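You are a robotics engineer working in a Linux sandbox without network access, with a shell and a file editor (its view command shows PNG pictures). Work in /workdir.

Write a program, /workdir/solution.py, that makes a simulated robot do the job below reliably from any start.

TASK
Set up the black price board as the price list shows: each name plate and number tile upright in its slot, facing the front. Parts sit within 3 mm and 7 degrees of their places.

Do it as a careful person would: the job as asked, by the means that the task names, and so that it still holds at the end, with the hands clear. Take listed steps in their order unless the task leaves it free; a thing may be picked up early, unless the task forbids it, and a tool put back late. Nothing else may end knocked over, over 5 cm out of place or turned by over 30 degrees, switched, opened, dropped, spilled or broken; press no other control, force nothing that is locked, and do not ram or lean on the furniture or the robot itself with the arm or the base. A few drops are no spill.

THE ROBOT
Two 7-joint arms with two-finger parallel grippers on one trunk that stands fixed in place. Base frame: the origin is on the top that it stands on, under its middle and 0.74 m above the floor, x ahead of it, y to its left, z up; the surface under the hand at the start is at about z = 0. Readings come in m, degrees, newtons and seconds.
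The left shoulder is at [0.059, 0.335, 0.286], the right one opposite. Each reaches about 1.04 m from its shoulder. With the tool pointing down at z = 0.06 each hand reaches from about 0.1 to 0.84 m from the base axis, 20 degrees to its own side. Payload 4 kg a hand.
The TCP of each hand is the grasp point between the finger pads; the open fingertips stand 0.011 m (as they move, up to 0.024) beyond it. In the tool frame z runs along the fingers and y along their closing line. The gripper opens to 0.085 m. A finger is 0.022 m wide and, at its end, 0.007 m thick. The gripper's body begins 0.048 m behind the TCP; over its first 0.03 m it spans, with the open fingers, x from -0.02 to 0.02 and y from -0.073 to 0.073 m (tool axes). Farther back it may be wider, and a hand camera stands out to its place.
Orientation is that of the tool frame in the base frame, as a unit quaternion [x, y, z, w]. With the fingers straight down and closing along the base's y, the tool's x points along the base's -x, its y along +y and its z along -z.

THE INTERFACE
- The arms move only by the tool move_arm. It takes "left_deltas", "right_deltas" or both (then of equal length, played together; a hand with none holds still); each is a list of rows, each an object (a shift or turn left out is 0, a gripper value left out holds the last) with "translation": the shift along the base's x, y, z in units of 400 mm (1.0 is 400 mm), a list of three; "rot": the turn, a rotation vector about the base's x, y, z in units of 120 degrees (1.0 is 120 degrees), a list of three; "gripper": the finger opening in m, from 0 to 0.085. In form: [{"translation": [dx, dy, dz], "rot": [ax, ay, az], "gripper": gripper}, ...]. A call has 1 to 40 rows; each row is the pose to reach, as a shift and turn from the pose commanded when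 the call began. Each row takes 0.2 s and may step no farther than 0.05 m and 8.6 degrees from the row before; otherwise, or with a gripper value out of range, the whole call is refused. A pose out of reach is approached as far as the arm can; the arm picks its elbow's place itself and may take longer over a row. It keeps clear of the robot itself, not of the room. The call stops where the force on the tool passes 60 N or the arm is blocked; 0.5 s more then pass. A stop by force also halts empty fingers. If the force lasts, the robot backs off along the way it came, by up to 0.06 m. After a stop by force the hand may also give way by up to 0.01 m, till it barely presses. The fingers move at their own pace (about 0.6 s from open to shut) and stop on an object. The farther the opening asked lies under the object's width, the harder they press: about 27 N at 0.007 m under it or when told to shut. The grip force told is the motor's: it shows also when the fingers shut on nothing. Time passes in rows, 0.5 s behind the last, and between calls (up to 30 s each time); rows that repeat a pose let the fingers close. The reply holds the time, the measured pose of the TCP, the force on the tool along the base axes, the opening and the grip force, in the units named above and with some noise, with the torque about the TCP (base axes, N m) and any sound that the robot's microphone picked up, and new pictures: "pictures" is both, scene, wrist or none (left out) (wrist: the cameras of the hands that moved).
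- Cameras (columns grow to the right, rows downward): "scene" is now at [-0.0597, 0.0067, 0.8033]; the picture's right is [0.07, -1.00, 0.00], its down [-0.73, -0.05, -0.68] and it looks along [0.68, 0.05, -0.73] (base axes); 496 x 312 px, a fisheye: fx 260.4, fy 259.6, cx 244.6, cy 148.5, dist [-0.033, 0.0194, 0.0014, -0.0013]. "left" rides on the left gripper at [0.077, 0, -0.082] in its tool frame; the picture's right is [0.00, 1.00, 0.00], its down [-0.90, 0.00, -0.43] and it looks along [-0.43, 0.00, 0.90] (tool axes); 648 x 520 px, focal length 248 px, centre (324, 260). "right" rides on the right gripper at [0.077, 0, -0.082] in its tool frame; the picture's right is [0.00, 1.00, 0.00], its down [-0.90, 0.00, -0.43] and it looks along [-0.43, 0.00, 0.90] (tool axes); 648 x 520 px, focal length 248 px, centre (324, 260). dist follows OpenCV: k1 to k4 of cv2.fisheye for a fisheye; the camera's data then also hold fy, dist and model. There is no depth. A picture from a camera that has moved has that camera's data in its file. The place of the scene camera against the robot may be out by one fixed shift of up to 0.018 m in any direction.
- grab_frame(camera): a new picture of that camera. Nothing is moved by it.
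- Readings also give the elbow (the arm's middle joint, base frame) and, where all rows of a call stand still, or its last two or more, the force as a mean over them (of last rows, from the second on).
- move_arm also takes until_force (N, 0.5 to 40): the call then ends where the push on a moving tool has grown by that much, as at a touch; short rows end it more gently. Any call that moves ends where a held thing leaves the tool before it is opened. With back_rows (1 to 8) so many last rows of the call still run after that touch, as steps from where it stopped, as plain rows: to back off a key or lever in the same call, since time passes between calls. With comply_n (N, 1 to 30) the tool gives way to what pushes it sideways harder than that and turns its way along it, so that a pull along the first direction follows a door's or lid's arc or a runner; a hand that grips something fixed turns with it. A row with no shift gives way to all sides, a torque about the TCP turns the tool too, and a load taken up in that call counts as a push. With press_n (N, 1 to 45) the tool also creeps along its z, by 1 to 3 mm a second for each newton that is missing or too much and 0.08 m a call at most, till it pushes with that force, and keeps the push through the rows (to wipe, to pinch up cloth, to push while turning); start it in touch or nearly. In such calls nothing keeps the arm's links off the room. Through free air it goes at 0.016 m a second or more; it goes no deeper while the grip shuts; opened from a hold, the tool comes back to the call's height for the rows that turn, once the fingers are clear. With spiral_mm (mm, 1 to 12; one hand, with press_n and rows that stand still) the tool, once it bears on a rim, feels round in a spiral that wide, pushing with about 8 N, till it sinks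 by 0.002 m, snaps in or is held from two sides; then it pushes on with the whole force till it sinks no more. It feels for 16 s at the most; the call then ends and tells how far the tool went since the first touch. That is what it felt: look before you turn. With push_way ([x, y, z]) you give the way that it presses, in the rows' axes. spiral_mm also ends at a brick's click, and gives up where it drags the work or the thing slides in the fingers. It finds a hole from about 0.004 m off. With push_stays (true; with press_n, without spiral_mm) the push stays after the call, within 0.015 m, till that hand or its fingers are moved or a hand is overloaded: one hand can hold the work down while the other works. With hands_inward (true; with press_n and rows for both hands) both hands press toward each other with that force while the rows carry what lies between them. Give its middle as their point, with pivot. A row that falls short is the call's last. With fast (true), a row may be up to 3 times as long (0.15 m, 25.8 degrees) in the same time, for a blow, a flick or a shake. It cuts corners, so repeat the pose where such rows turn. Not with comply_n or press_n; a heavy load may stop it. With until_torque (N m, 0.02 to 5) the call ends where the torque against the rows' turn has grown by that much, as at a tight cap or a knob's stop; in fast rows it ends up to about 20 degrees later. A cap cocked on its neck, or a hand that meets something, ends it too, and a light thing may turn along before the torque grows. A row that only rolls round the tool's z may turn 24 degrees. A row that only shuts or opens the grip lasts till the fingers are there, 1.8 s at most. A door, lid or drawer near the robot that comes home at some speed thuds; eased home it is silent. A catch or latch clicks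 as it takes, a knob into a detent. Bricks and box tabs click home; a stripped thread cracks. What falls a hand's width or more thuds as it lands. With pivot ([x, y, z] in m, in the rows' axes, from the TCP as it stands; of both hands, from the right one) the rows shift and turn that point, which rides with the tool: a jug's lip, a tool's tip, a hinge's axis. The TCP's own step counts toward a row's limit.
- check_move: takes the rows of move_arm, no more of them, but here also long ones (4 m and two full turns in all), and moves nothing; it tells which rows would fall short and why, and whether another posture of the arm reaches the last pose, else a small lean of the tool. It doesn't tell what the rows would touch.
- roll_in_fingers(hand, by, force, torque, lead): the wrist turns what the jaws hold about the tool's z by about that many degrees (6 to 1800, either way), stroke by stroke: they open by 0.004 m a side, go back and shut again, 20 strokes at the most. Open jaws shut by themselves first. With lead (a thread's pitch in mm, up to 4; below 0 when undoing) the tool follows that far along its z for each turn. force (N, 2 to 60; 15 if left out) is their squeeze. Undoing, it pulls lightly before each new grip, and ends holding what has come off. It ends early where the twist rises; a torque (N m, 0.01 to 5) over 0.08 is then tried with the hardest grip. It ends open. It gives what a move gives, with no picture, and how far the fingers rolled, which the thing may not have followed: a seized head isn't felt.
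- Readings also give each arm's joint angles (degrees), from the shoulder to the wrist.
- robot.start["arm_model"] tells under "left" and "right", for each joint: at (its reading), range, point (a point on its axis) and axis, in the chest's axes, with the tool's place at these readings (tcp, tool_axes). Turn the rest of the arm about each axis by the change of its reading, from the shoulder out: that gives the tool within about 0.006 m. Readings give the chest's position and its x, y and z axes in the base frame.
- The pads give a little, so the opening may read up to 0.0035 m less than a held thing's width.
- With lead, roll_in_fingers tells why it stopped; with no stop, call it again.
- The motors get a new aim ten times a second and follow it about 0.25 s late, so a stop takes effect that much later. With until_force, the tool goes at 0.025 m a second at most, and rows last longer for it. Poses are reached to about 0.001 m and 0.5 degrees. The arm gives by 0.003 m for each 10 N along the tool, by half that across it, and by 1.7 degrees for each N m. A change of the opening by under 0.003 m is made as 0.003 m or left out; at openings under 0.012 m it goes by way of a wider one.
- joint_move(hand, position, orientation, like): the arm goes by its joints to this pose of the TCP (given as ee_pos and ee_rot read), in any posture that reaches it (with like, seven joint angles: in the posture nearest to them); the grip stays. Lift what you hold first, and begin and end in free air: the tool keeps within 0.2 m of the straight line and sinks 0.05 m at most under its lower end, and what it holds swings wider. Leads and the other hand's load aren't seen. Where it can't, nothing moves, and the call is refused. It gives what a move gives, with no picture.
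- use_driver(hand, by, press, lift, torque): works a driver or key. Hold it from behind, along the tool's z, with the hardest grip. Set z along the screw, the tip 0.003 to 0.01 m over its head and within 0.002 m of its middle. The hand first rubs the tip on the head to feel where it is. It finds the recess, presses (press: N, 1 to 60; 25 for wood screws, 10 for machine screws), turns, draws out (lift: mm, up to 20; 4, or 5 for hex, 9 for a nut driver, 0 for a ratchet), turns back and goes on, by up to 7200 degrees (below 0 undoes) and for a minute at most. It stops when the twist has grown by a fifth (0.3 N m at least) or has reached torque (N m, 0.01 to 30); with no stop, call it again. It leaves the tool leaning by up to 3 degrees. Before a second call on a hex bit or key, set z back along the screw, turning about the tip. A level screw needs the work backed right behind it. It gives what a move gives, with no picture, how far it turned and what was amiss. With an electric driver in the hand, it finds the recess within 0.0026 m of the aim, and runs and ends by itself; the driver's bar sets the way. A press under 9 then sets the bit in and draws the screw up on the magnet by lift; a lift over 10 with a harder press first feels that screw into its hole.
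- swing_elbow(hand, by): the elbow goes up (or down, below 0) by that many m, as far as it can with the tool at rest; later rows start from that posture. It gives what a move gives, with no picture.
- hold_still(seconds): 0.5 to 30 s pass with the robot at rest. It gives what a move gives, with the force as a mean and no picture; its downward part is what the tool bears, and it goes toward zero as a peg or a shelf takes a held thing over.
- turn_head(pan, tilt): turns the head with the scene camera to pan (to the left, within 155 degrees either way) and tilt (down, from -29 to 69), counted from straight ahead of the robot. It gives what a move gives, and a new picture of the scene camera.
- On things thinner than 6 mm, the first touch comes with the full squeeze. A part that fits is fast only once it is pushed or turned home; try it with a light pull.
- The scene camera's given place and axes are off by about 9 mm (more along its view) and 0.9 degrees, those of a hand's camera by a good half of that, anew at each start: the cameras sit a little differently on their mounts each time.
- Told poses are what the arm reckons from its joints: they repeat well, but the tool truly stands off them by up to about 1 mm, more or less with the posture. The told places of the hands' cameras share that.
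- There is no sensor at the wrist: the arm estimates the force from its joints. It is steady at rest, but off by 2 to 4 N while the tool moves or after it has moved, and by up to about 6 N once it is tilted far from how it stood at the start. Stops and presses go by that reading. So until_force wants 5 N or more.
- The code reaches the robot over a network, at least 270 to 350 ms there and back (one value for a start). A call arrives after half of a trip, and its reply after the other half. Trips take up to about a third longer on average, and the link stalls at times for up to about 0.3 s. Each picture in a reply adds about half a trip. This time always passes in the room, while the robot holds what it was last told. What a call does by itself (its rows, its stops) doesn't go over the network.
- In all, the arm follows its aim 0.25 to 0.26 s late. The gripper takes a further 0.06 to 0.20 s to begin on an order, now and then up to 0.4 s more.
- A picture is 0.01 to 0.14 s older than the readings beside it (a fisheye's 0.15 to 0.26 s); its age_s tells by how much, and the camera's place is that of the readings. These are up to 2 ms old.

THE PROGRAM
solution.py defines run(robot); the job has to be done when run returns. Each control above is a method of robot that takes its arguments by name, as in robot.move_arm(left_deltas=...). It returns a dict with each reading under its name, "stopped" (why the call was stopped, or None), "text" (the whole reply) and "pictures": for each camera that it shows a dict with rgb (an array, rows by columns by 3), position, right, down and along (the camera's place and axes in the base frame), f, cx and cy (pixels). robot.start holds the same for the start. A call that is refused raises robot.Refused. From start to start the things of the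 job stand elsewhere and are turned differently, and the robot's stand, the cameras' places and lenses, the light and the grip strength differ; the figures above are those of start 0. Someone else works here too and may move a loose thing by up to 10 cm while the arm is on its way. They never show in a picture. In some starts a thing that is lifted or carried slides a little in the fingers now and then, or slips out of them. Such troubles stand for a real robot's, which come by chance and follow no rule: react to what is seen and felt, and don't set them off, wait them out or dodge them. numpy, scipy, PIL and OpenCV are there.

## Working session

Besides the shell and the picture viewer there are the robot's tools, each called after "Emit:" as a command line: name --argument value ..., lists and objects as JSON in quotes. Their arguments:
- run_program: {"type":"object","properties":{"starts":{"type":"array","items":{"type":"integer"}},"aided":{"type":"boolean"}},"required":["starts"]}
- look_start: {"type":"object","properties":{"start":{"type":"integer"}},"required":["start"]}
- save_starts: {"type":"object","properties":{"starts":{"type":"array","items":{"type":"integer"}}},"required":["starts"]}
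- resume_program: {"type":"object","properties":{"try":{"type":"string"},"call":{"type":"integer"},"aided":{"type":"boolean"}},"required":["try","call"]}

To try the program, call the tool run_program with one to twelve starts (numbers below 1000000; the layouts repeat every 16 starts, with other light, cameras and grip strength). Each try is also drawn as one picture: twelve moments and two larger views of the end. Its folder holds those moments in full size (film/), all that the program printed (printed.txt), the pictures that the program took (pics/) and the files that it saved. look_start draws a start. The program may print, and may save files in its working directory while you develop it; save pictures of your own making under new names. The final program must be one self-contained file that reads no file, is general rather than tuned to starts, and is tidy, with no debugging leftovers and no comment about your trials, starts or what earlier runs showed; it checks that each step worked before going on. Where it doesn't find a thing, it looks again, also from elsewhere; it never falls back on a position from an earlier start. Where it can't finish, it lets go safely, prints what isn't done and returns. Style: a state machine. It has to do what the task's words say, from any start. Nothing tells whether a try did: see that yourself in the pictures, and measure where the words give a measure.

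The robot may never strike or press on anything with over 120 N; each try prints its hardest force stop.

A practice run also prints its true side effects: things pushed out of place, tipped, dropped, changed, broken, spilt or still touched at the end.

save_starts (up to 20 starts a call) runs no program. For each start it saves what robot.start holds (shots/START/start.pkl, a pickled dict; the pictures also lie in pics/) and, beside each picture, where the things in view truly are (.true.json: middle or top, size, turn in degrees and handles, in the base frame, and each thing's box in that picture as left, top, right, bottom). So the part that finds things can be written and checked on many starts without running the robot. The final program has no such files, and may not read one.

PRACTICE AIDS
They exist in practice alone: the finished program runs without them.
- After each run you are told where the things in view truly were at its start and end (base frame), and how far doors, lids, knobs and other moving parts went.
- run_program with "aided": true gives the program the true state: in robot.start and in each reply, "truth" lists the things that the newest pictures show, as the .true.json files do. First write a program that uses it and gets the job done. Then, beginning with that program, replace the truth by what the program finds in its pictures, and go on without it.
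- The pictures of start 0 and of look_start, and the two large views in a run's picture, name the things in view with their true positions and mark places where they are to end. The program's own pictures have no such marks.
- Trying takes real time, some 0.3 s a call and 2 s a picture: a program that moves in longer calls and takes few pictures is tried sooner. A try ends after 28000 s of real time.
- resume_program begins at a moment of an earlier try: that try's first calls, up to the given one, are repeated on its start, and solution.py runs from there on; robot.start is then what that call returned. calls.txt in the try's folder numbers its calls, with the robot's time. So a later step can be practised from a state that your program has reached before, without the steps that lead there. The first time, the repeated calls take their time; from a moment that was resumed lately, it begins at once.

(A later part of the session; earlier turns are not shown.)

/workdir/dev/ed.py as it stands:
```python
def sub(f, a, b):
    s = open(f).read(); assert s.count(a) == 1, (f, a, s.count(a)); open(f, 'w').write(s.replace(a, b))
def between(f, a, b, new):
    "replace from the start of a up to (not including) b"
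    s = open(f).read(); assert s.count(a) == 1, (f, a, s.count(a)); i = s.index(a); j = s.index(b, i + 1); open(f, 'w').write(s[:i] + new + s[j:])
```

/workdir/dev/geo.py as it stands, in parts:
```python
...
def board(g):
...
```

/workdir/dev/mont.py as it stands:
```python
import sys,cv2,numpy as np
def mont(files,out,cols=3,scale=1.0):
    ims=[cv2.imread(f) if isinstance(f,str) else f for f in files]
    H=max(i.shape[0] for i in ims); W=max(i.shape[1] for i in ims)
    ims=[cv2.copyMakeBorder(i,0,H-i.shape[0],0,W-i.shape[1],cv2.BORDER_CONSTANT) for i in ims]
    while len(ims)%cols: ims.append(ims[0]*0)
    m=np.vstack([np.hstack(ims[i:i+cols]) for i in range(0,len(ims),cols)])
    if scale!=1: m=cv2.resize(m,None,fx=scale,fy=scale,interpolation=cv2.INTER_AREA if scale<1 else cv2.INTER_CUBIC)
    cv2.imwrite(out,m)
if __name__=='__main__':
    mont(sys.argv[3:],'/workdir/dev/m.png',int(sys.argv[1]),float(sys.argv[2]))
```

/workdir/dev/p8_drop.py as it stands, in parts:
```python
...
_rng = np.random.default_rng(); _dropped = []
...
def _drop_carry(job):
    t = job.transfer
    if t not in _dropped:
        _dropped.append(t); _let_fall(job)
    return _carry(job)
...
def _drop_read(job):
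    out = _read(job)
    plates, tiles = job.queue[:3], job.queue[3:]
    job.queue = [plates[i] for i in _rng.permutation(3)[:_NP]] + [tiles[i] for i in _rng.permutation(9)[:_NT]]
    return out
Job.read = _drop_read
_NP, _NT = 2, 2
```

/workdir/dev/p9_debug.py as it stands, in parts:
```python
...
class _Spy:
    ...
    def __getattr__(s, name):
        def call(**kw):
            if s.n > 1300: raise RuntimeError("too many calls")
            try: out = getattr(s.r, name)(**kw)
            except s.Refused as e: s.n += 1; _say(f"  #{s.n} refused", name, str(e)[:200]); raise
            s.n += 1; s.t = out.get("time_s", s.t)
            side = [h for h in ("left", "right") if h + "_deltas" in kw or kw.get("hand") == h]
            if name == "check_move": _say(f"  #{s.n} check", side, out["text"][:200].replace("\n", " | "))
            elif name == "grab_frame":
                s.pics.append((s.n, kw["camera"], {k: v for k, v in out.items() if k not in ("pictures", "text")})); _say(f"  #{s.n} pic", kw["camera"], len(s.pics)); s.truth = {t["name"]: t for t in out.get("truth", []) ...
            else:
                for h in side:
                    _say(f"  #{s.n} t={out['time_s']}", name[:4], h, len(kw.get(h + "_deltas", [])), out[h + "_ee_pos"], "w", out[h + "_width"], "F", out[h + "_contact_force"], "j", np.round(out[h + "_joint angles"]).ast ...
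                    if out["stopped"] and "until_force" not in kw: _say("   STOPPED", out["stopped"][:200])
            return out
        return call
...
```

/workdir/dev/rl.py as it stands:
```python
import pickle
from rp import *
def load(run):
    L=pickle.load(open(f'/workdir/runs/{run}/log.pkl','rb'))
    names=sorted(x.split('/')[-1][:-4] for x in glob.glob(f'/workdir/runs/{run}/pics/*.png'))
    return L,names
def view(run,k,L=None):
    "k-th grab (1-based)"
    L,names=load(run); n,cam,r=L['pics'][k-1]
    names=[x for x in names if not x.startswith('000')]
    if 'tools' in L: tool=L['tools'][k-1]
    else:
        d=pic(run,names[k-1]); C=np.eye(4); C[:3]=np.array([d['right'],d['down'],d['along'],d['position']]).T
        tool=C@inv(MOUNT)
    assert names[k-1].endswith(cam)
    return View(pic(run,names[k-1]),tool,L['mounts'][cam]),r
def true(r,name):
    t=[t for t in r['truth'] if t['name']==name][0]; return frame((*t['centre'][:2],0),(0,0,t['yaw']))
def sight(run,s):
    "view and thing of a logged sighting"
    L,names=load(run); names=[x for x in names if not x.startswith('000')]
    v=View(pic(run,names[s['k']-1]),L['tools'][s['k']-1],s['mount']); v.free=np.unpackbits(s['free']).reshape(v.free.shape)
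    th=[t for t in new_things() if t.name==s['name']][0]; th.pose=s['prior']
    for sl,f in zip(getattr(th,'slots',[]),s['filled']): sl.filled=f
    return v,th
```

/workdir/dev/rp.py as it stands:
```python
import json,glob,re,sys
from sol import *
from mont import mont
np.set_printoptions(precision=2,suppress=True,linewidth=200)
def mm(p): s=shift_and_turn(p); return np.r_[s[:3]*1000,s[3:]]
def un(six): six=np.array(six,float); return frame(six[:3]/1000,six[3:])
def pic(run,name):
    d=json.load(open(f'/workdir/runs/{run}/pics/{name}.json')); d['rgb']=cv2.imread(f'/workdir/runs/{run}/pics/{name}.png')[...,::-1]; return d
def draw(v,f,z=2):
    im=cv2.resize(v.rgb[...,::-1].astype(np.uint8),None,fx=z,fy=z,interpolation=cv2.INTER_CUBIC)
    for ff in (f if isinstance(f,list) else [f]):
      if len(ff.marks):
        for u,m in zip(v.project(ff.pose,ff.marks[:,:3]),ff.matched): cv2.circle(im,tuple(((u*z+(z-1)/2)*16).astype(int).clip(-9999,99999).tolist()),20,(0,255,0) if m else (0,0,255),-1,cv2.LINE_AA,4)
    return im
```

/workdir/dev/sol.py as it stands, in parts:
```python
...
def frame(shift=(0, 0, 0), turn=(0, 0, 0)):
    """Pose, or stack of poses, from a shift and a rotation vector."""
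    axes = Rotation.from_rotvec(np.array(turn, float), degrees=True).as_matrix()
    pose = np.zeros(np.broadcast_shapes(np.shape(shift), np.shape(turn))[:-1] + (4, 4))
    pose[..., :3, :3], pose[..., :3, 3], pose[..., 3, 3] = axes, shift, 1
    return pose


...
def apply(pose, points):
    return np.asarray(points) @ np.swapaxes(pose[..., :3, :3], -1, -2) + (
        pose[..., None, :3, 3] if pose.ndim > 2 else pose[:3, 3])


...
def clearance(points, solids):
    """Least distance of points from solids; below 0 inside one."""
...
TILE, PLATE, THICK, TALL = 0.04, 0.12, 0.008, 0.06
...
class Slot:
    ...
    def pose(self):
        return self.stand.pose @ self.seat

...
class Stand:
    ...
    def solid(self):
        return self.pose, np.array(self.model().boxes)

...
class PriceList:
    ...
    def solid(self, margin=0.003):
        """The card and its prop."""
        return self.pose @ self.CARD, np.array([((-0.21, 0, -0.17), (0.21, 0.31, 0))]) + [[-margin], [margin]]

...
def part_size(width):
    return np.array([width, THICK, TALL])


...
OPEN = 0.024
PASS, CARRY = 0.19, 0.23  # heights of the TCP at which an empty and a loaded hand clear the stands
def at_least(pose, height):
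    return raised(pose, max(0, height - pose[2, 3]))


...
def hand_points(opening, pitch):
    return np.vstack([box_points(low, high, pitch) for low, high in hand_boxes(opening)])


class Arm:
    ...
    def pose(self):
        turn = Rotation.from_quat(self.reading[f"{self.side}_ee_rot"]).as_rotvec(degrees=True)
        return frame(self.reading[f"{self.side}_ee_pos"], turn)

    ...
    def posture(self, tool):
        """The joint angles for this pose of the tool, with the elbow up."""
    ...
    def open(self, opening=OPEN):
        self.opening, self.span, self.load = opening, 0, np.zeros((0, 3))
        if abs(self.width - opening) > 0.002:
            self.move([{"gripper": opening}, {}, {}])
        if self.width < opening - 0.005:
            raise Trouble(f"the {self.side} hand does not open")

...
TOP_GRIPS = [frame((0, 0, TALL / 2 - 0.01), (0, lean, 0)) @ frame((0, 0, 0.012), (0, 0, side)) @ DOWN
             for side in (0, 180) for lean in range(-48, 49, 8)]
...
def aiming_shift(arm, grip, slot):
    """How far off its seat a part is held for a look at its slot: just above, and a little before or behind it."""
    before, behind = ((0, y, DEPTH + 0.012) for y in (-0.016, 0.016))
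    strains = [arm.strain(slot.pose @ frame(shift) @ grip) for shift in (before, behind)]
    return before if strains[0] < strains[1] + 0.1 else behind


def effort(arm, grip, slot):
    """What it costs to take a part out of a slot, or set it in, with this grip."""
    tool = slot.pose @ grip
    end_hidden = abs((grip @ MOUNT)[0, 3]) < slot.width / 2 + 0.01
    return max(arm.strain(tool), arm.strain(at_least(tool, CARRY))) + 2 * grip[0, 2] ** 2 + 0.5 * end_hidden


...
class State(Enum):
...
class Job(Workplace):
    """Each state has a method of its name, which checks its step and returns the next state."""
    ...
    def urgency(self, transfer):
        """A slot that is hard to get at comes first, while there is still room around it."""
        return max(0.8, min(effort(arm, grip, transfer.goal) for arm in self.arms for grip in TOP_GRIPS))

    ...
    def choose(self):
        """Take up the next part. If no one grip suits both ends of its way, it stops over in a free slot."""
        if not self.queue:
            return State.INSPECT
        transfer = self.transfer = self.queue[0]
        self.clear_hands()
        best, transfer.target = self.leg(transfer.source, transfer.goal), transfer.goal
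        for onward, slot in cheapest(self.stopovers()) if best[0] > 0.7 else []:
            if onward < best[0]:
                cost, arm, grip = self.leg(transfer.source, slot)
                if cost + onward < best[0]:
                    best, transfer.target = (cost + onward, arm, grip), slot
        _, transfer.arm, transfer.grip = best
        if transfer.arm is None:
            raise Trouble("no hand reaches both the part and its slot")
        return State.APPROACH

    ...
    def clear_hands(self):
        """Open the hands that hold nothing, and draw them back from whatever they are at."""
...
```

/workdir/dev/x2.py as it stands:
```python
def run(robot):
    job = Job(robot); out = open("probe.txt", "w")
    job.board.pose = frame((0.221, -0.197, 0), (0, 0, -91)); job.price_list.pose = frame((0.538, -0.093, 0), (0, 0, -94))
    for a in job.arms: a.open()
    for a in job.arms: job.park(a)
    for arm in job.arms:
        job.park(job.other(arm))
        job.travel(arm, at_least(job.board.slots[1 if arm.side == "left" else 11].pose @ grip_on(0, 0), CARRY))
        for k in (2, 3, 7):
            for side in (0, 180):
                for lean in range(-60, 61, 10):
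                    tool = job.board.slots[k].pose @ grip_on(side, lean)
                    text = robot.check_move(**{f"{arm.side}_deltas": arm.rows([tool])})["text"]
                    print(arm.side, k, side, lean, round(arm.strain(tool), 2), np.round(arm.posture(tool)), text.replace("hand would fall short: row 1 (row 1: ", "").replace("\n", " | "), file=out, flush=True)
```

Emit:
run_program --starts '[12]' --aided true

```text
start 12: the program ran to its end; ended at 1409 s after 744 calls; force stops 0; side effects: none; picture: runs/021_start12/film.png
truly, at the start (base frame, m): price board middle [0.221, -0.198, 0.062], turned -91.0 degrees; number zero tile middle [0.196, 0.214, 0.04], turned -100.0 degrees; number two tile middle [0.167, 0.054, 0.04], turned -100.0 degrees; number three tile middle [0.253, 0.203, 0.07], turned -100.0 degrees; number four tile middle [0.244, 0.15, 0.07], turned -100.0 degrees; number five tile middle [0.234, 0.097, 0.07], turned -100.0 degrees; number five tile middle [0.224, 0.044, 0.07], turned -100.0 degrees; number seven tile middle [0.301, 0.14, 0.1], turned -100.0 degrees; number eight tile middle [0.291, 0.087, 0.1], turned -100.0 degrees; number nine tile middle [0.281, 0.033, 0.1], turned -100.0 degrees; gouda name plate middle [0.238, -0.507, 0.118], turned -70.0 degrees; price list middle [0.538, -0.093, 0.133], turned -94.0 degrees; number six tile middle [0.31, 0.193, 0.1], turned -100.0 degrees; plate rack middle [0.165, -0.533, 0.051], turned -70.0 degrees; calculator middle [0.558, -0.68, 0.01], turned -102.0 degrees; number rack middle [0.239, 0.123, 0.042], turned -100.0 degrees
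truly, at the end (base frame, m): price board middle [0.221, -0.198, 0.062], turned -91.0 degrees; number zero tile middle [0.28, -0.277, 0.1], turned -91.0 degrees; number two tile middle [0.22, -0.276, 0.07], turned -91.0 degrees; number three tile middle [0.163, -0.274, 0.04], turned -91.0 degrees; number four tile middle [0.289, 0.585, 0.03], turned 120.0 degrees; number five tile middle [0.22, -0.322, 0.07], turned -91.0 degrees; number five tile middle [0.163, -0.215, 0.04], turned -91.0 degrees; number seven tile middle [0.279, -0.217, 0.1], turned -91.0 degrees; number eight tile middle [0.221, -0.216, 0.07], turned -91.0 degrees; number nine tile middle [0.277, -0.323, 0.1], turned -91.0 degrees; feta name plate middle [0.165, -0.099, 0.04], turned -91.0 degrees; gouda name plate middle [0.223, -0.099, 0.07], turned -91.0 degrees; brie name plate middle [0.281, -0.101, 0.1], turned -91.0 degrees; swiss name plate middle [0.14, -0.542, 0.066], turned -70.0 degrees; edam bar middle [0.243, 0.675, 0.038], turned -90.0 degrees; plate rack middle [0.165, -0.533, 0.051], turned -70.0 degrees
CHOOSE: no hand reaches both the part and its slot
CHOOSE: no hand reaches both the part and its slot
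CHOOSE: no hand reaches both the part and its slot
CHOOSE: no hand reaches both the part and its slot
CHOOSE: no hand reaches both the part and its slot
CHOOSE: no hand reaches both the part and its slot
CHOOSE: no hand reaches both the part and its slot
CHOOSE: no hand reaches both the part and its slot
CHOOSE: no hand reaches both the part and its slot
CHOOSE: no hand reaches both the part and its slot
CHOOSE: no hand reaches both the part and its slot
INSERT: the part did not go into its slot
INSERT: the part did not go into its slot
INSERT: the part did not go into its slot
INSERT: the part met something above its slot
INSERT: the part did not go into its slot
INSERT: the part did not go into its slot
INSERT: the part met something above its slot
INSERT: the part met something above its slot
INSERT: the part met something above its slot
INSERT: the part did not go into its slot
INSERT: the part met something above its slot
Not done: digit 3 of step 1 from below, digit 2 of step 3 from below
```

```bash
cd /workdir/runs/021_start12; grep 'APPROACH\|TROUBLE' debug.txt | cut -c1-190; grep 'check' debug.txt | sed -e 's/hand would fall short: row 1 (row 1: //; s/the arm would meet //; s/no clear posture reaches the last pose from here/NO/; s/another posture of the arm reaches the last pose/ANOTHER/; s/it does with the tool turned by/turn/; s/every row is in reach/OK/' | cut -c1-120 | head -70
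```

```text
APPROACH #125 t=171.0 cpu=17 ('numbe0', '->', 'price10', 'price3', 'right', 'span 0.008 tip [2. 0. 8.] z [ 0.14  0.   -0.99] cam [-89.   0. 102.]')
TROUBLE CHOOSE Trouble('no hand reaches both the part and its slot')
TROUBLE CHOOSE Trouble('no hand reaches both the part and its slot')
TROUBLE CHOOSE Trouble('no hand reaches both the part and its slot')
TROUBLE CHOOSE Trouble('no hand reaches both the part and its slot')
TROUBLE CHOOSE Trouble('no hand reaches both the part and its slot')
TROUBLE CHOOSE Trouble('no hand reaches both the part and its slot')
TROUBLE CHOOSE Trouble('no hand reaches both the part and its slot')
TROUBLE CHOOSE Trouble('no hand reaches both the part and its slot')
TROUBLE CHOOSE Trouble('no hand reaches both the part and its slot')
TROUBLE CHOOSE Trouble('no hand reaches both the part and its slot')
TROUBLE CHOOSE Trouble('no hand reaches both the part and its slot')
APPROACH #223 t=272.3 cpu=63 ('numbe4', '->', 'price2', 'price2', 'left', 'span 0.008 tip [2. 0. 8.] z [ 0.14  0.   -0.99] cam [-89.   0. 102.]')
APPROACH #249 t=399.0 cpu=64 ('plate2', '->', 'price8', 'price0', 'right', 'span 0.008 tip [-2.  0.  8.] z [-0.14  0.   -0.99] cam [ 89.  -0. 102.]')
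APPROACH #269 t=437.9 cpu=64 ('price8', '->', 'price0', 'price0', 'right', 'span 0.008 tip [2. 0. 8.] z [ 0.14  0.   -0.99] cam [-89.   0. 102.]')
APPROACH #289 t=477.7 cpu=65 ('plate3', '->', 'price4', 'price4', 'right', 'span 0.008 tip [-0.  0.  8.] z [-0.  0. -1.] cam [ 77.  -0. 114.]')
APPROACH #308 t=519.4 cpu=66 ('plate0', '->', 'price8', 'price8', 'right', 'span 0.008 tip [-3.  0.  8.] z [-0.28  0.   -0.96] cam [100.  -0.  89.]')
APPROACH #331 t=575.0 cpu=67 ('numbe7', '->', 'price1', 'price1', 'left', 'span 0.008 tip [3. 0. 8.] z [ 0.28  0.   -0.96] cam [ 48.  -0. 132.]')
APPROACH #350 t=616.5 cpu=67 ('numbe10', '->', 'price5', 'price5', 'left', 'span 0.008 tip [-0.  0.  8.] z [-0.  0. -1.] cam [ 77.  -0. 114.]')
APPROACH #368 t=650.1 cpu=68 ('numbe3', '->', 'price6', 'price6', 'left', 'span 0.008 tip [-0.  0.  8.] z [-0.  0. -1.] cam [ 77.  -0. 114.]')
APPROACH #386 t=688.4 cpu=69 ('numbe6', '->', 'price7', 'price7', 'left', 'span 0.008 tip [2. 0. 8.] z [ 0.14  0.   -0.99] cam [ 63.  -0. 124.]')
APPROACH #404 t=726.0 cpu=70 ('numbe9', '->', 'price9', 'price9', 'left', 'span 0.008 tip [-0.  0.  8.] z [-0.  0. -1.] cam [ 77.  -0. 114.]')
APPROACH #423 t=759.4 cpu=70 ('numbe5', '->', 'price10', 'price10', 'left', 'span 0.008 tip [-0.  0.  8.] z [-0.  0. -1.] cam [ 77.  -0. 114.]')
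TROUBLE INSERT Trouble('the part did not go into its slot')
TROUBLE INSERT Trouble('the part did not go into its slot')
TROUBLE INSERT Trouble('the part did not go into its slot')
TROUBLE INSERT Trouble('the part met something above its slot')
TROUBLE INSERT Trouble('the part did not go into its slot')
TROUBLE INSERT Trouble('the part did not go into its slot')
APPROACH #577 t=1078.8 cpu=81 ('numbe6', '->', 'price10', 'price10', 'left', 'span 0.008 tip [2. 0. 8.] z [ 0.14  0.   -0.99] cam [ 63.  -0. 124.]')
TROUBLE INSERT Trouble('the part met something above its slot')
TROUBLE INSERT Trouble('the part met something above its slot')
APPROACH #639 t=1171.0 cpu=85 ('numbe9', '->', 'price10', 'price10', 'left', 'span 0.008 tip [3. 0. 8.] z [ 0.28  0.   -0.96] cam [-100.    0.   89.]')
TROUBLE INSERT Trouble('the part met something above its slot')
TROUBLE INSERT Trouble('the part did not go into its slot')
TROUBLE INSERT Trouble('the part met something above its slot')
APPROACH #706 t=1336.0 cpu=98 ('numbe11', '->', 'price11', 'price11', 'left', 'span 0.008 tip [3. 0. 8.] z [ 0.28  0.   -0.96] cam [ 48.  -0. 132.]')
  #49 check ['left'] left the robot's body; short by 0.052 m and 8.0 degrees; NO; turn [-21.
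  #50 check ['left'] left the robot's body; short by 0.043 m and 1.0 degrees; NO; turn [-21.
  #51 check ['right'] right the robot's body; short by 0.016 m and 2.0 degrees; NO; turn [-10
  #52 check ['left'] left the robot's body; short by 0.031 m and 1.0 degrees; NO; turn [1.0,
  #53 check ['left'] left the robot's body; short by 0.039 m and 6.0 degrees; NO; turn [-30.
  #54 check ['left'] left the robot's body; short by 0.021 m and 1.0 degrees; NO; turn [0.0,
  #55 check ['right'] right joint 4 at its end (1 is at the shoulder); short by 0.033 m and 4.0 degrees; NO; it does wit
  #56 check ['left'] OK
  #57 check ['left'] left the other arm; short by 0.024 m and 1.0 degrees; NO; turn [0.0, 13
  #58 check ['left'] left the robot's body; short by 0.009 m and 0.0 degrees; NO; turn [0.0,
  #59 check ['right'] right joint 4 at its end (1 is at the shoulder); short by 0.145 m and 51.0 degrees; NO; it does wi
  #60 check ['right'] right joint 4 at its end (1 is at the shoulder); short by 0.069 m and 7.0 degrees; NO; it does wit
  #61 check ['left'] left joint 4 at its end (1 is at the shoulder); short by 0.607 m and 96.0 degrees; ANOTHER)
  #62 check ['left'] OK
  #63 check ['left'] left the robot's body; short by 0.063 m and 9.0 degrees; NO; turn [-21.
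  #64 check ['left'] left joint 4 at its end (1 is at the shoulder); short by 0.573 m and 91.0 degrees; ANOTHER)
  #65 check ['left'] left the other arm; short by 0.008 m and 1.0 degrees; NO; turn [-15.0, 
  #66 check ['left'] left the other arm; short by 0.025 m and 4.0 degrees; NO; turn [-10.0, 
  #67 check ['right'] right joint 4 at its end (1 is at the shoulder); short by 0.148 m and 52.0 degrees; NO; it does wi
  #68 check ['right'] right the robot's body; short by 0.028 m and 10.0 degrees; NO; turn [0.
  #69 check ['left'] left the other arm; short by 0.013 m and 2.0 degrees; NO; turn [-15.0, 
  #70 check ['left'] OK
  #71 check ['left'] left the other arm; short by 0.018 m and 3.0 degrees; NO; turn [-10.0, 
  #72 check ['right'] right joint 4 at its end (1 is at the shoulder); short by 0.142 m and 50.0 degrees; NO; it does wi
  #73 check ['right'] right joint 4 at its end (1 is at the shoulder); short by 0.222 m and 27.0 degrees; ANOTHER)
  #74 check ['right'] right the robot's body; short by 0.099 m and 15.0 degrees; ANOTHER)
  #75 check ['right'] right joint 4 at its end (1 is at the shoulder); short by 0.21 m and 23.0 degrees; ANOTHER)
  #76 check ['right'] right the robot's body; short by 0.089 m and 12.0 degrees; NO; turn [-1
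  #77 check ['right'] OK
  #78 check ['right'] OK
  #79 check ['right'] right joint 4 at its end (1 is at the shoulder); short by 0.054 m and 20.0 degrees; NO; it does wi
  #80 check ['right'] OK
  #81 check ['right'] OK
  #82 check ['right'] right joint 4 at its end (1 is at the shoulder); short by 0.03 m and 3.0 degrees; NO; turn
  #83 check ['right'] right joint 4 at its end (1 is at the shoulder); short by 0.074 m and 28.0 degrees; NO; it does wi
  #84 check ['right'] right joint 4 at its end (1 is at the shoulder); short by 0.081 m and 5.0 degrees; NO; it does wit
  #85 check ['right'] right joint 4 at its end (1 is at the shoulder); short by 0.101 m and 8.0 degrees; NO; it does wit
  #86 check ['right'] right joint 4 at its end (1 is at the shoulder); short by 0.044 m and 3.0 degrees; NO; it does wit
  #87 check ['right'] right joint 4 at its end (1 is at the shoulder); short by 0.074 m and 5.0 degrees; NO; it does wit
  #88 check ['right'] right joint 4 at its end (1 is at the shoulder); short by 0.074 m and 28.0 degrees; NO; it does wi
  #89 check ['right'] right joint 4 at its end (1 is at the shoulder); short by 0.063 m and 4.0 degrees; NO; it does wit
  #90 check ['right'] right joint 4 at its end (1 is at the shoulder); short by 0.062 m and 23.0 degrees; NO; it does wi
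  #91 check ['left'] OK
  #92 check ['left'] OK
  #93 check ['left'] left joint 4 at its end (1 is at the shoulder); short by 0.173 m and 5.0 degrees; NO; turn
  #94 check ['left'] OK
  #95 check ['left'] left joint 4 at its end (1 is at the shoulder); short by 0.175 m and 57.0 degrees; NO; it does with
  #96 check ['right'] OK
  #97 check ['right'] right joint 4 at its end (1 is at the shoulder); short by 0.058 m and 22.0 degrees; NO; it does wi
  #98 check ['right'] right joint 4 at its end (1 is at the shoulder); short by 0.036 m and 14.0 degrees; NO; it does wi
  #99 check ['left'] OK
  #100 check ['left'] left joint 4, 6 at its end (1 is at the shoulder); short by 0.024 m and 4.0 degrees; NO; it does w
  #101 check ['left'] OK
  #102 check ['left'] OK
  #103 check ['left'] left joint 4 at its end (1 is at the shoulder); short by 0.159 m and 6.0 degrees; NO; turn
  #104 check ['left'] left joint 4 at its end (1 is at the shoulder); short by 0.178 m and 58.0 degrees; NO; it does wit
  #105 check ['right'] OK
  #106 check ['right'] OK
  #107 check ['right'] OK
  #108 check ['right'] OK
  #109 check ['right'] OK
  #110 check ['right'] OK
  #111 check ['right'] OK
  #112 check ['left'] OK
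  #113 check ['left'] OK
  #114 check ['left'] left joint 4 at its end (1 is at the shoulder); short by 0.147 m and 6.0 degrees; NO; turn
  #115 check ['left'] left joint 4 at its end (1 is at the shoulder); short by 0.033 m and 5.0 degrees; NO; turn
  #116 check ['left'] OK
  #117 check ['left'] OK
  #118 check ['left'] OK
```

```bash
cd /workdir/runs/021_start12; grep 'check\|^CHOOSE' debug.txt | sed -e 's/hand would fall short: row 1 (row 1: //; s/the arm would meet //; s/no clear posture reaches the last pose from here/NO/; s/another posture of the arm reaches the last pose/ANOTHER/; s/it does with the tool turned by/turn/; s/every row is in reach/OK/; s/at its end (1 is at the shoulder)//' | cut -c1-110 | sed -n '78,125p'; cd /workdir/dev; cat > t_s.py <<'EOF'
from rp import *
import pickle
P=pickle.load(open('layouts.pkl','rb'))
class R: start=pickle.load(open(f'/workdir/shots/12/start.pkl','rb'))
job=Job(R)
for t,p in zip(job.things,P[12]): t.pose=p
def clr(arm,grip,slot):
    hand = apply(grip, np.r_[hand_points(OPEN, 0.01), hand_points(THICK, 0.01)])
    hand = hand[np.any(np.abs(hand) > part_size(slot.width) / 2 + 0.002, axis=1)]
    shifts = frame([(0, 0, 0), (0, 0, 0.013), aiming_shift(arm, grip, slot)])
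    return clearance(apply(slot.pose @ shifts, hand), [slot.stand.solid(), job.price_list.solid()])*1000
s=job.board.slots[3]
for arm in job.arms:
  for g in TOP_GRIPS:
    if g[0,2]>0.3: print(arm.side,np.degrees(np.arcsin(-g[0,2])).round(),'L' if g[0,0]<0 else 'R','%.2f'%effort(arm,g,s),clr(arm,g,s),clr(arm,g,job.board.slots[10]),arm.posture(s.pose@g).round(),arm.posture(at_least(s.pose@g,CARRY)).round())
EOF
python3 t_s.py
```

```text
  #125 check ['right'] OK
CHOOSE #146 t=265.4 cpu=18 
  #149 check ['left'] left the robot's body; short by 0.037 m and 6.0 degrees; NO; turn [-30.
  #150 check ['left'] left the other arm; short by 0.025 m and 4.0 degrees; NO; turn [-10.0, 
  #151 check ['left'] left the other arm; short by 0.011 m and 2.0 degrees; NO; turn [-15.0, 
  #152 check ['left'] left the robot's body; short by 0.051 m and 7.0 degrees; NO; turn [-21.
  #153 check ['left'] left the robot's body; short by 0.031 m and 1.0 degrees; NO; turn [1.0,
  #154 check ['left'] left the robot's body; short by 0.02 m and 1.0 degrees; NO; turn [0.0, 
  #155 check ['left'] left the robot's body; short by 0.009 m and 0.0 degrees; NO; turn [0.0,
  #156 check ['left'] OK
  #157 check ['left'] left the other arm; short by 0.014 m and 1.0 degrees; NO; turn [0.0, 13
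  #158 check ['left'] OK
  #159 check ['left'] left the other arm; short by 0.017 m and 3.0 degrees; NO; turn [-10.0, 
  #160 check ['left'] left joint 4 ; short by 0.577 m and 92.0 degrees; ANOTHER)
  #161 check ['left'] left the other arm; short by 0.008 m and 1.0 degrees; NO; turn [-15.0, 
  #162 check ['left'] left the robot's body; short by 0.042 m and 1.0 degrees; NO; turn [-21.
  #163 check ['left'] left joint 4 ; short by 0.608 m and 97.0 degrees; ANOTHER)
  #164 check ['left'] OK
  #165 check ['right'] right joint 4 ; short by 0.139 m and 49.0 degrees; NO; it does with the tool turned 
  #166 check ['right'] right the robot's body; short by 0.016 m and 2.0 degrees; NO; turn [-10
  #167 check ['right'] right joint 4 ; short by 0.033 m and 4.0 degrees; NO; it does with the tool turned b
  #168 check ['right'] right joint 4 ; short by 0.143 m and 51.0 degrees; NO; it does with the tool turned 
  #169 check ['right'] right joint 4 ; short by 0.221 m and 27.0 degrees; ANOTHER)
  #170 check ['right'] right the robot's body; short by 0.099 m and 15.0 degrees; ANOTHER)
  #171 check ['right'] right joint 4 ; short by 0.069 m and 7.0 degrees; NO; it does with the tool turned b
  #172 check ['left'] left the robot's body; short by 0.063 m and 9.0 degrees; NO; turn [-21.
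  #173 check ['right'] right joint 4 ; short by 0.208 m and 22.0 degrees; ANOTHER)
  #174 check ['right'] right the robot's body; short by 0.089 m and 12.0 degrees; NO; turn [-1
  #175 check ['right'] right joint 4 ; short by 0.144 m and 51.0 degrees; NO; it does with the tool turned 
  #176 check ['right'] right the robot's body; short by 0.028 m and 10.0 degrees; NO; turn [0.
CHOOSE #176 t=272.3 cpu=22 
CHOOSE #176 t=272.3 cpu=26 
  #177 check ['left'] left the robot's body; short by 0.074 m and 11.0 degrees; NO; turn [-21
CHOOSE #177 t=272.3 cpu=30 
CHOOSE #177 t=272.3 cpu=33 
  #178 check ['right'] right joint 4 ; short by 0.091 m and 8.0 degrees; NO; it does with the tool turned b
CHOOSE #178 t=272.3 cpu=37 
  #179 check ['right'] right the robot's body; short by 0.043 m and 16.0 degrees; NO; turn [0.
CHOOSE #179 t=272.3 cpu=41 
  #180 check ['right'] right joint 4 ; short by 0.194 m and 19.0 degrees; NO; it does with the tool turned 
CHOOSE #180 t=272.3 cpu=45 
CHOOSE #180 t=272.3 cpu=49 
CHOOSE #180 t=272.3 cpu=53 
  #181 check ['left'] left the robot's body; short by 0.054 m and 1.0 degrees; NO; turn [-21.
  #182 check ['right'] right joint 4 ; short by 0.182 m and 15.0 degrees; NO; it does with the tool turned 
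CHOOSE #182 t=272.3 cpu=57 
  #183 check ['left'] left the robot's body; short by 0.082 m and 12.0 degrees; NO)
CHOOSE #183 t=272.3 cpu=61 
left -48.0 L 3.06 [-4.   -0.97  5.92] [ 0.36  8.3  17.04] [ 76.  48.   0. 111.  24. -27. 168.] [ 76.  29.   0. 105. -94.  11. -76.]
left -40.0 L 2.33 [-0.53 10.45 13.  ] [10.83 20.69 30.61] [ 77.  46.   0. 104.  45. -13. 146.] [  77.   29.    0.   97.  -31.   17. -139.]
left -32.0 L 2.22 [ 6.21 10.53 16.14] [20.01 30.53 39.99] [  78.   46.    0.   96.  -44.   10. -125.] [  78.   31.    0.   87.  -13.   31. -158.]
left -24.0 L 2.21 [ 8.36 10.73 16.7 ] [20.58 29.48 39.39] [  79.   47.    0.   87.  -13.   23. -158.] [  79.   35.    0.   77.   -7.   45. -164.]
left -48.0 R 2.84 [ 1.94 10.45 15.94] [19.81 32.81 42.38] [ 76.  48.   0. 111.  24. -27. -12.] [ 76.  29.   0. 105. -94.  11. 104.]
left -40.0 R 2.55 [ 4.06 10.45 15.88] [19.75 31.96 41.01] [ 77.  46.   0. 104.  45. -13. -34.] [ 77.  29.   0.  97. -31.  17.  41.]
left -32.0 R 2.49 [ 6.21 10.53 16.14] [20.01 30.53 39.99] [ 78.  46.   0.  96. -44.  10.  55.] [ 78.  31.   0.  87. -13.  31.  22.]
left -24.0 R 1.41 [ 8.36 10.73 16.7 ] [20.58 29.48 39.39] [ 79.  47.   0.  87. -13.  23.  22.] [79. 35.  0. 77. -7. 45. 16.]
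right -48.0 L 2.54 [-4.   -0.97  5.92] [ 0.36  8.3  17.04] [ 68.  44.   0. 139.  22.  45.  -1.] [ 68.  13.   0. 132.  16.  81.  12.]
right -40.0 L 2.83 [-0.53 10.45 13.  ] [10.83 20.69 30.61] [ 65.  37.   0. 145.  25.  38.  -1.] [ 65.   5.   0. 134.  15.  79.  16.]
right -32.0 L 3.32 [ 6.21 10.53 16.14] [20.01 30.53 39.99] [ 61.  31.   0. 150.  28.  31.  -0.] [ 61.  -3.   0. 135.  15.  77.  21.]
right -24.0 L 4.00 [ 8.36 10.73 16.7 ] [20.58 29.48 39.39] [ 55.  24.   0. 155.  33.  24.   1.] [ 55. -10.   0. 137.  14.  74.  28.]
right -48.0 R 4.38 [ 1.94 10.45 15.94] [19.81 32.81 42.38] [ 68.  44.   0. 139.  22.  45. 179.] [  68.   13.    0.  132.   16.   81. -168.]
right -40.0 R 4.74 [ 4.06 10.45 15.88] [19.75 31.96 41.01] [ 65.  37.   0. 145.  25.  38. 179.] [  65.    5.    0.  134.   15.   79. -164.]
right -32.0 R 5.32 [ 6.21 10.53 16.14] [20.01 30.53 39.99] [ 61.  31.   0. 150.  28.  31. 180.] [  61.   -3.    0.  135.   15.   77. -159.]
right -24.0 R 5.38 [ 8.36 10.73 16.7 ] [20.58 29.48 39.39] [  55.   24.    0.  155.   33.   24. -179.] [  55.  -10.    0.  137.   14.   74. -152.]
```

```bash
cd /workdir/dev; python3 - <<'EOF'
from ed import *
sub('p3_job.py', '''        shifts = frame([(0, 0, 0), (0, 0, 0.013), aiming_shift(arm, grip, slot)])
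''', '''        shifts = frame([(0, 0, 0), (0, 0, 0.013)] + [aiming_shift(arm, grip, slot)] * (not slot.filled))
''')
sub('p3_job.py', '''        self.clear_hands()
        best, transfer.target =''', '''        self.clear_hands()
        if transfer.goal.filled:
            return State.GIVE_UP
        best, transfer.target =''')
sub('p8_drop.py', '''    if t not in _dropped:''', '''    if _DROP and t not in _dropped:''')
between('p8_drop.py', '''    plates, tiles =''', '''    return out''', '''    if _DROP:
        plates, tiles = ([t for t in job.queue if t.width == w and job.urgency(t) < 1] for w in (PLATE, TILE))
        job.queue = [plates[i] for i in _rng.permutation(len(plates))[:_NP]] + [tiles[i] for i in _rng.permutation(len(tiles))[:_NT]]
    else: job.queue = job.queue[:_NP]
''')
sub('p8_drop.py', '_NP, _NT = 2, 2\n', '')
EOF
cat > build.sh <<'EOF'
#!/bin/sh
# build.sh [final | drop NP NT | first N]
cd /workdir/dev
cat p1_vision.py p1b_stray.py p2_arm.py p2b_grips.py p3_job.py > sol.py
case "$1" in
final) cp sol.py ../solution.py;;
drop) (cat sol.py p9_debug.py p8_drop.py; echo "_DROP, _NP, _NT = True, $2, $3") > ../solution.py;;
first) (cat sol.py p9_debug.py p8_drop.py; echo "_DROP, _NP = False, $2") > ../solution.py;;
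*) cat sol.py p9_debug.py > ../solution.py;;
esac
python3 -m py_compile ../solution.py && wc -l ../solution.py
EOF
./build.sh first 2
```

```text
1856 ../solution.py
```

Emit:
run_program --starts '[12]' --aided true

```text
start 12: the program ran to its end; ended at 810 s after 561 calls; force stops 0; side effects: none; picture: runs/022_start12/film.png
truly, at the start (base frame, m): price board middle [0.221, -0.198, 0.062], turned -91.0 degrees; number zero tile middle [0.196, 0.214, 0.04], turned -100.0 degrees; number two tile middle [0.167, 0.054, 0.04], turned -100.0 degrees; number three tile middle [0.253, 0.203, 0.07], turned -100.0 degrees; number four tile middle [0.244, 0.15, 0.07], turned -100.0 degrees; number five tile middle [0.234, 0.097, 0.07], turned -100.0 degrees; number five tile middle [0.224, 0.044, 0.07], turned -100.0 degrees; number seven tile middle [0.301, 0.14, 0.1], turned -100.0 degrees; number eight tile middle [0.291, 0.087, 0.1], turned -100.0 degrees; number nine tile middle [0.281, 0.033, 0.1], turned -100.0 degrees; gouda name plate middle [0.238, -0.507, 0.118], turned -70.0 degrees; price list middle [0.538, -0.093, 0.133], turned -94.0 degrees; number six tile middle [0.31, 0.193, 0.1], turned -100.0 degrees; plate rack middle [0.165, -0.533, 0.051], turned -70.0 degrees; calculator middle [0.558, -0.68, 0.01], turned -102.0 degrees; number rack middle [0.239, 0.123, 0.042], turned -100.0 degrees
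truly, at the end (base frame, m): price board middle [0.221, -0.198, 0.062], turned -91.0 degrees; number zero tile middle [0.282, 0.597, 0.02], turned -60.0 degrees; number two tile middle [0.167, 0.054, 0.04], turned -100.0 degrees; number three tile middle [0.162, -0.274, 0.04], turned -91.0 degrees; number four tile middle [0.244, 0.15, 0.07], turned -100.0 degrees; number five tile middle [0.234, 0.097, 0.07], turned -100.0 degrees; number five tile middle [0.224, 0.044, 0.07], turned -100.0 degrees; number seven tile middle [0.301, 0.14, 0.1], turned -100.0 degrees; number eight tile middle [0.291, 0.087, 0.1], turned -100.0 degrees; number nine tile middle [0.281, 0.033, 0.1], turned -100.0 degrees; feta name plate middle [0.189, -0.524, 0.092], turned -70.0 degrees; gouda name plate middle [0.238, -0.507, 0.118], turned -70.0 degrees; brie name plate middle [0.092, -0.559, 0.04], turned -70.0 degrees; swiss name plate middle [0.14, -0.542, 0.066], turned -70.0 degrees; edam bar middle [0.243, 0.675, 0.038], turned -90.0 degrees; plate rack middle [0.165, -0.533, 0.051], turned -70.0 degrees
CARRY: the part does not show between the fingers
CARRY: the price board was not where it had been
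CARRY: the price board was not where it had been
CARRY: the price board was not where it had been
CARRY: the price board was not where it had been
CARRY: the price board was not where it had been
CARRY: the price board was not where it had been
CARRY: there is no way to the slot
CARRY: the price board was not where it had been
CARRY: the price board was not where it had been
CARRY: the price board was not where it had been
Not done: name plate of step 1 from below, digit 1 of step 1 from below, digit 3 of step 1 from below, name plate of step 2 from below, digit 1 of step 2 from below, digit 2 of step 2 from below, digit 3 of step 2 from below, name plate of step 3 from below, digit 1 of step 3 from below, digit 2 of step 3 from below, digit 3 of step 3 from below
```

```bash
cd /workdir/runs/022_start12; grep -v '^      err\|check' debug.txt | awk '/^APPROACH/{n++} n>=2' | cut -c1-190 | head -90
```

```text
APPROACH #182 t=255.7 cpu=19 ('price10', '->', 'price3', 'price3', 'left', 'span 0.008 tip [ 9.  0. 12.] z [ 0.74  0.   -0.67] cam [-18.  -0. 140.]')
  #183 t=273.4 join left 0 [0.4041, 0.1805, 0.2895] w 0.0238 F [1.0, -0.2, 4.2] j [-31   0 -23 126 -53  51  72]  
  #184 t=278.4 join left 0 [0.2779, -0.2677, 0.19] w 0.0238 F [0.5, 0.3, 2.1] j [ 58  33   0 108 -98  23 122]  
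  #185 pic left 22
   sight price board True q0=0.82 qmax=0.82 n=1 [ 221.19 -197.2   -91.08] [-0.8   0.17 -0.33 -0.04  0.06 -0.08]
PICK #185 t=278.4 cpu=19 
  #186 t=281.4 move left 7 [0.2776, -0.2671, 0.1575] w 0.0238 F [1.4, 1.3, 4.0] j [  60   37    2  109 -110   26  134]  
  #187 pic left 23
   sight price board True q0=0.89 qmax=0.89 n=1 [ 221.61 -197.32  -91.29] [-0.69  0.6   0.18 -0.17  0.2  -0.29]
  #188 t=284.0 move left 6 [0.278, -0.2676, 0.1278] w 0.0238 F [-0.2, 1.7, 2.9] j [  61   40    4  109 -115   28  140]  
  #189 t=286.3 move left 5 [0.2783, -0.2679, 0.1275] w 0.0079 F [-1.8, 1.4, 3.2] j [  61   40    4  109 -115   28  140]  
   take left span 0.008 tip [ 8.  0. 12.] z [ 0.74  0.   -0.67] cam [-19.  -0. 140.] w 0.0079
  #190 t=288.0 move left 4 [0.2786, -0.2677, 0.146] w 0.0079 F [0.6, 0.6, 4.5] j [  60   38    2  109 -110   26  135]  
CARRY #190 t=288.0 cpu=20 
  #191 t=289.6 move left 4 [0.2781, -0.2684, 0.2246] w 0.0079 F [0.1, -0.4, 1.3] j [ 59  29   1 105 -83  24 106]  
  #192 t=291.4 join left 0 [0.1607, -0.3109, 0.23] w 0.0079 F [-0.4, 0.1, 2.7] j [ 74  28  -2 106 -92  11 103]  
  #193 pic left 24
   held share=0.52 n=25 [-0.08  0.24 -2.61 -0.4   0.33  0.19]
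TROUBLE CARRY Trouble('the part does not show between the fingers')
CARRY #193 t=291.4 cpu=20 
  #194 t=293.0 join left 0 [0.1611, -0.3109, 0.2299] w 0.0079 F [-0.3, 0.1, 2.6] j [ 74  28  -2 106 -91  11 103]  
  #195 pic left 25
   held share=0.62 n=23 [-1.46  0.41  1.32 -0.03  0.25  0.17]
   sight price board False q0=0.50 qmax=0.50 n=9  
  #196 refused joint_move it found no way there; nothing moved
  #197 refused joint_move it found no way there; nothing moved
  #198 refused joint_move it found no way there; nothing moved
  #199 refused joint_move it found no way there; nothing moved
  #200 refused joint_move it found no way there; nothing moved
  #201 refused joint_move it found no way there; nothing moved
  #202 refused joint_move it found no way there; nothing moved
  #203 refused joint_move it found no way there; nothing moved
  #204 t=302.9 join left 0 [0.1917, -0.2154, 0.494] w 0.0079 F [-1.5, -0.2, 2.1] j [ 54  22   0  61 -43  86  58]  
  #205 t=306.2 join left 0 [0.222, -0.1201, 0.4178] w 0.0079 F [-0.9, -0.9, 0.3] j [ 70  24   0  56   0 101  20]  
  #206 pic left 26
   sight price board True q0=0.95 qmax=0.95 n=1 [ 221.76 -196.26  -91.08] [-1.75  0.73  0.24 -0.03  0.13 -0.08]
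TROUBLE CARRY Trouble('the price board was not where it had been')
SHOW #206 t=306.2 cpu=21 
  #207 t=312.2 join left 0 [0.3255, 0.0238, 0.3699] w 0.0079 F [0.7, 0.6, 4.0] j [  7  12   2 118 -67  81 -10]  
  #208 t=315.4 join right 0 [0.2475, -0.3167, 0.4225] w 0.0241 F [-1.3, 1.1, 1.1] j [-24 -21   1 104 -17  96 -40]  
  #209 t=319.0 join right 0 [0.295, 0.0065, 0.4863] w 0.0241 F [0.7, 0.4, -0.5] j [ 28   5  -2  79 -35  91 -91]  
  #210 pic right 27
   shown k 27 share=0.58 n=32 [-0.15 -1.29  1.04 -1.02  0.19 -1.57] true number zero tile d=2.3 tilt=104 z=[0.345, 0.395]
   printed [-0. -0.  0.]
  #211 t=323.3 join right 0 [0.2472, -0.3167, 0.4226] w 0.0241 F [-0.7, 0.2, 3.0] j [-24 -21   1 104 -17  96 -41]  
  #212 t=326.6 join right 0 [0.1999, -0.6403, 0.3595] w 0.0241 F [0.6, 0.7, 0.4] j [-58   4   9  93  -1  83   2]  
  #229 t=337.3 join left 0 [0.1993, 0.6404, 0.3599] w 0.0079 F [-0.8, -0.5, -0.7] j [-60   4   7  93   0  84   2]  
CARRY #242 t=337.3 cpu=24 
  #243 t=348.6 join left 0 [0.4136, 0.1792, 0.3016] w 0.0079 F [0.8, -0.2, 2.0] j [  1  -4  -1 123 -40  45  50]  
  #244 t=353.0 join left 0 [0.2775, -0.3137, 0.2296] w 0.0079 F [-0.1, 1.2, 3.2] j [ 61  32  -2  98 -77  18  96]  
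  #245 pic left 28
   held share=0.89 n=51 [  0.13   0.35 -10.29  -1.1   -0.08   1.52]
   sight price board False q0=0.00 qmax=0.22 n=9  
  #246 t=358.0 join left 0 [0.2496, -0.216, 0.3243] w 0.0079 F [-1.9, -0.3, 1.8] j [ 53  28   1  80 -42  68  72]  
  #247 t=361.8 join left 0 [0.2215, -0.1195, 0.4182] w 0.0079 F [-0.5, -1.2, 0.5] j [ 69  24  -2  56   1 100  19]  
  #248 pic left 29
   sight price board True q0=0.93 qmax=0.93 n=1 [ 221.57 -195.7   -91.13] [-2.3   0.53 -0.05 -0.07  0.25 -0.13]
TROUBLE CARRY Trouble('the price board was not where it had been')
CARRY #248 t=361.8 cpu=25 
  #249 t=366.3 join left 0 [0.2492, -0.2158, 0.3236] w 0.0079 F [-0.3, 1.0, 2.4] j [ 53  28   1  79 -40  68  72]  
  #250 t=370.0 join left 0 [0.2771, -0.3134, 0.2297] w 0.0079 F [0.2, 0.5, 3.0] j [ 60  33  -3  98 -74  19  96]  
  #251 pic left 30
   held share=0.89 n=59 [-0.11  0.43 -1.96  0.61  0.05 -0.61]
   sight price board False q0=0.25 qmax=0.25 n=9  
  #252 t=374.9 join left 0 [0.249, -0.2161, 0.324] w 0.0079 F [-2.8, 0.1, 2.6] j [ 54  28   2  79 -41  68  72]  
  #253 t=378.7 join left 0 [0.2215, -0.1189, 0.418] w 0.0079 F [0.3, -0.1, -0.4] j [ 70  23   1  56   0 100  20]  
  #254 pic left 31
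   sight price board True q0=0.94 qmax=0.94 n=1 [ 220.82 -196.75  -91.05] [-1.24 -0.2   0.14 -0.19  0.15 -0.05]
TROUBLE CARRY Trouble('the price board was not where it had been')
SHOW #254 t=378.7 cpu=26 
  #255 t=384.4 join left 0 [0.3406, 0.0239, 0.3689] w 0.0079 F [0.2, 1.0, 0.2] j [  4  23   0 113 -68  91  25]  
  #256 t=389.0 join right 0 [0.2664, -0.377, 0.3709] w 0.0241 F [-0.7, 2.7, 1.2] j [-44 -14   2 111 -22  89  71]  
  #257 t=392.6 join right 0 [0.3317, -0.1132, 0.3828] w 0.0241 F [-0.1, 1.3, 1.2] j [ -3  -4  -3 113 -46  76 121]  
  #258 pic right 32
   shown k 32 share=0.75 n=44 [ 0.22  0.38 11.93 -1.94 -1.14  1.54] true number zero tile d=1.7 tilt=97 z=[0.352, 0.385]
   printed [-0.  0. -0.]
  #259 t=396.9 join right 0 [0.2659, -0.377, 0.3716] w 0.0241 F [-1.9, 1.4, 0.8] j [-44 -14   2 111 -21  90  70]  
  #260 t=401.5 join right 0 [0.2003, -0.64, 0.3596] w 0.0241 F [1.7, 2.2, 1.8] j [-57   4  10  93   0  83   2]  
  #277 t=412.1 join left 0 [0.1995, 0.6401, 0.3603] w 0.0079 F [-0.4, 0.1, 1.8] j [-57   3  10  93  -1  83   2]  
CARRY #291 t=412.1 cpu=30 
  #292 t=424.4 join left 0 [0.3769, 0.1456, 0.3071] w 0.0079 F [0.5, 0.6, 2.7] j [  6  -9   0 129 -46  42  55]  
  #293 t=429.8 join left 0 [0.1591, -0.3117, 0.23] w 0.0079 F [1.5, 1.7, 3.3] j [ 75  28  -2 105 -89   8 102]  
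  #294 pic left 33
   held share=0.76 n=41 [ 0.38 -0.34 -0.92  1.68  0.12 -1.37]
   sight price board False q0=0.25 qmax=0.25 n=9  
  #295 refused joint_move it found no way there; nothing moved
  #296 refused joint_move it found no way there; nothing moved
  #297 refused joint_move it found no way there; nothing moved
  #298 t=437.5 join left 0 [0.1897, -0.2155, 0.4941] w 0.0079 F [-1.1, 0.4, 1.9] j [ 56  21   2  63 -44  84  60]  
  #299 t=441.0 join left 0 [0.2208, -0.1198, 0.4179] w 0.0079 F [-1.8, 0.3, 2.4] j [ 70  24   0  56   0 100  20]  
```

```bash
cd /workdir/dev; python3 - <<'EOF'
from rl import *
run='022_start12'; ims=[]
for k in (23,24,25,28,30,33):
    v,r=view(run,k); ims.append(v.rgb[...,::-1].astype(np.uint8).copy())
mont(ims,'m.png',3,0.9)
EOF
```

```text
(no output)
```

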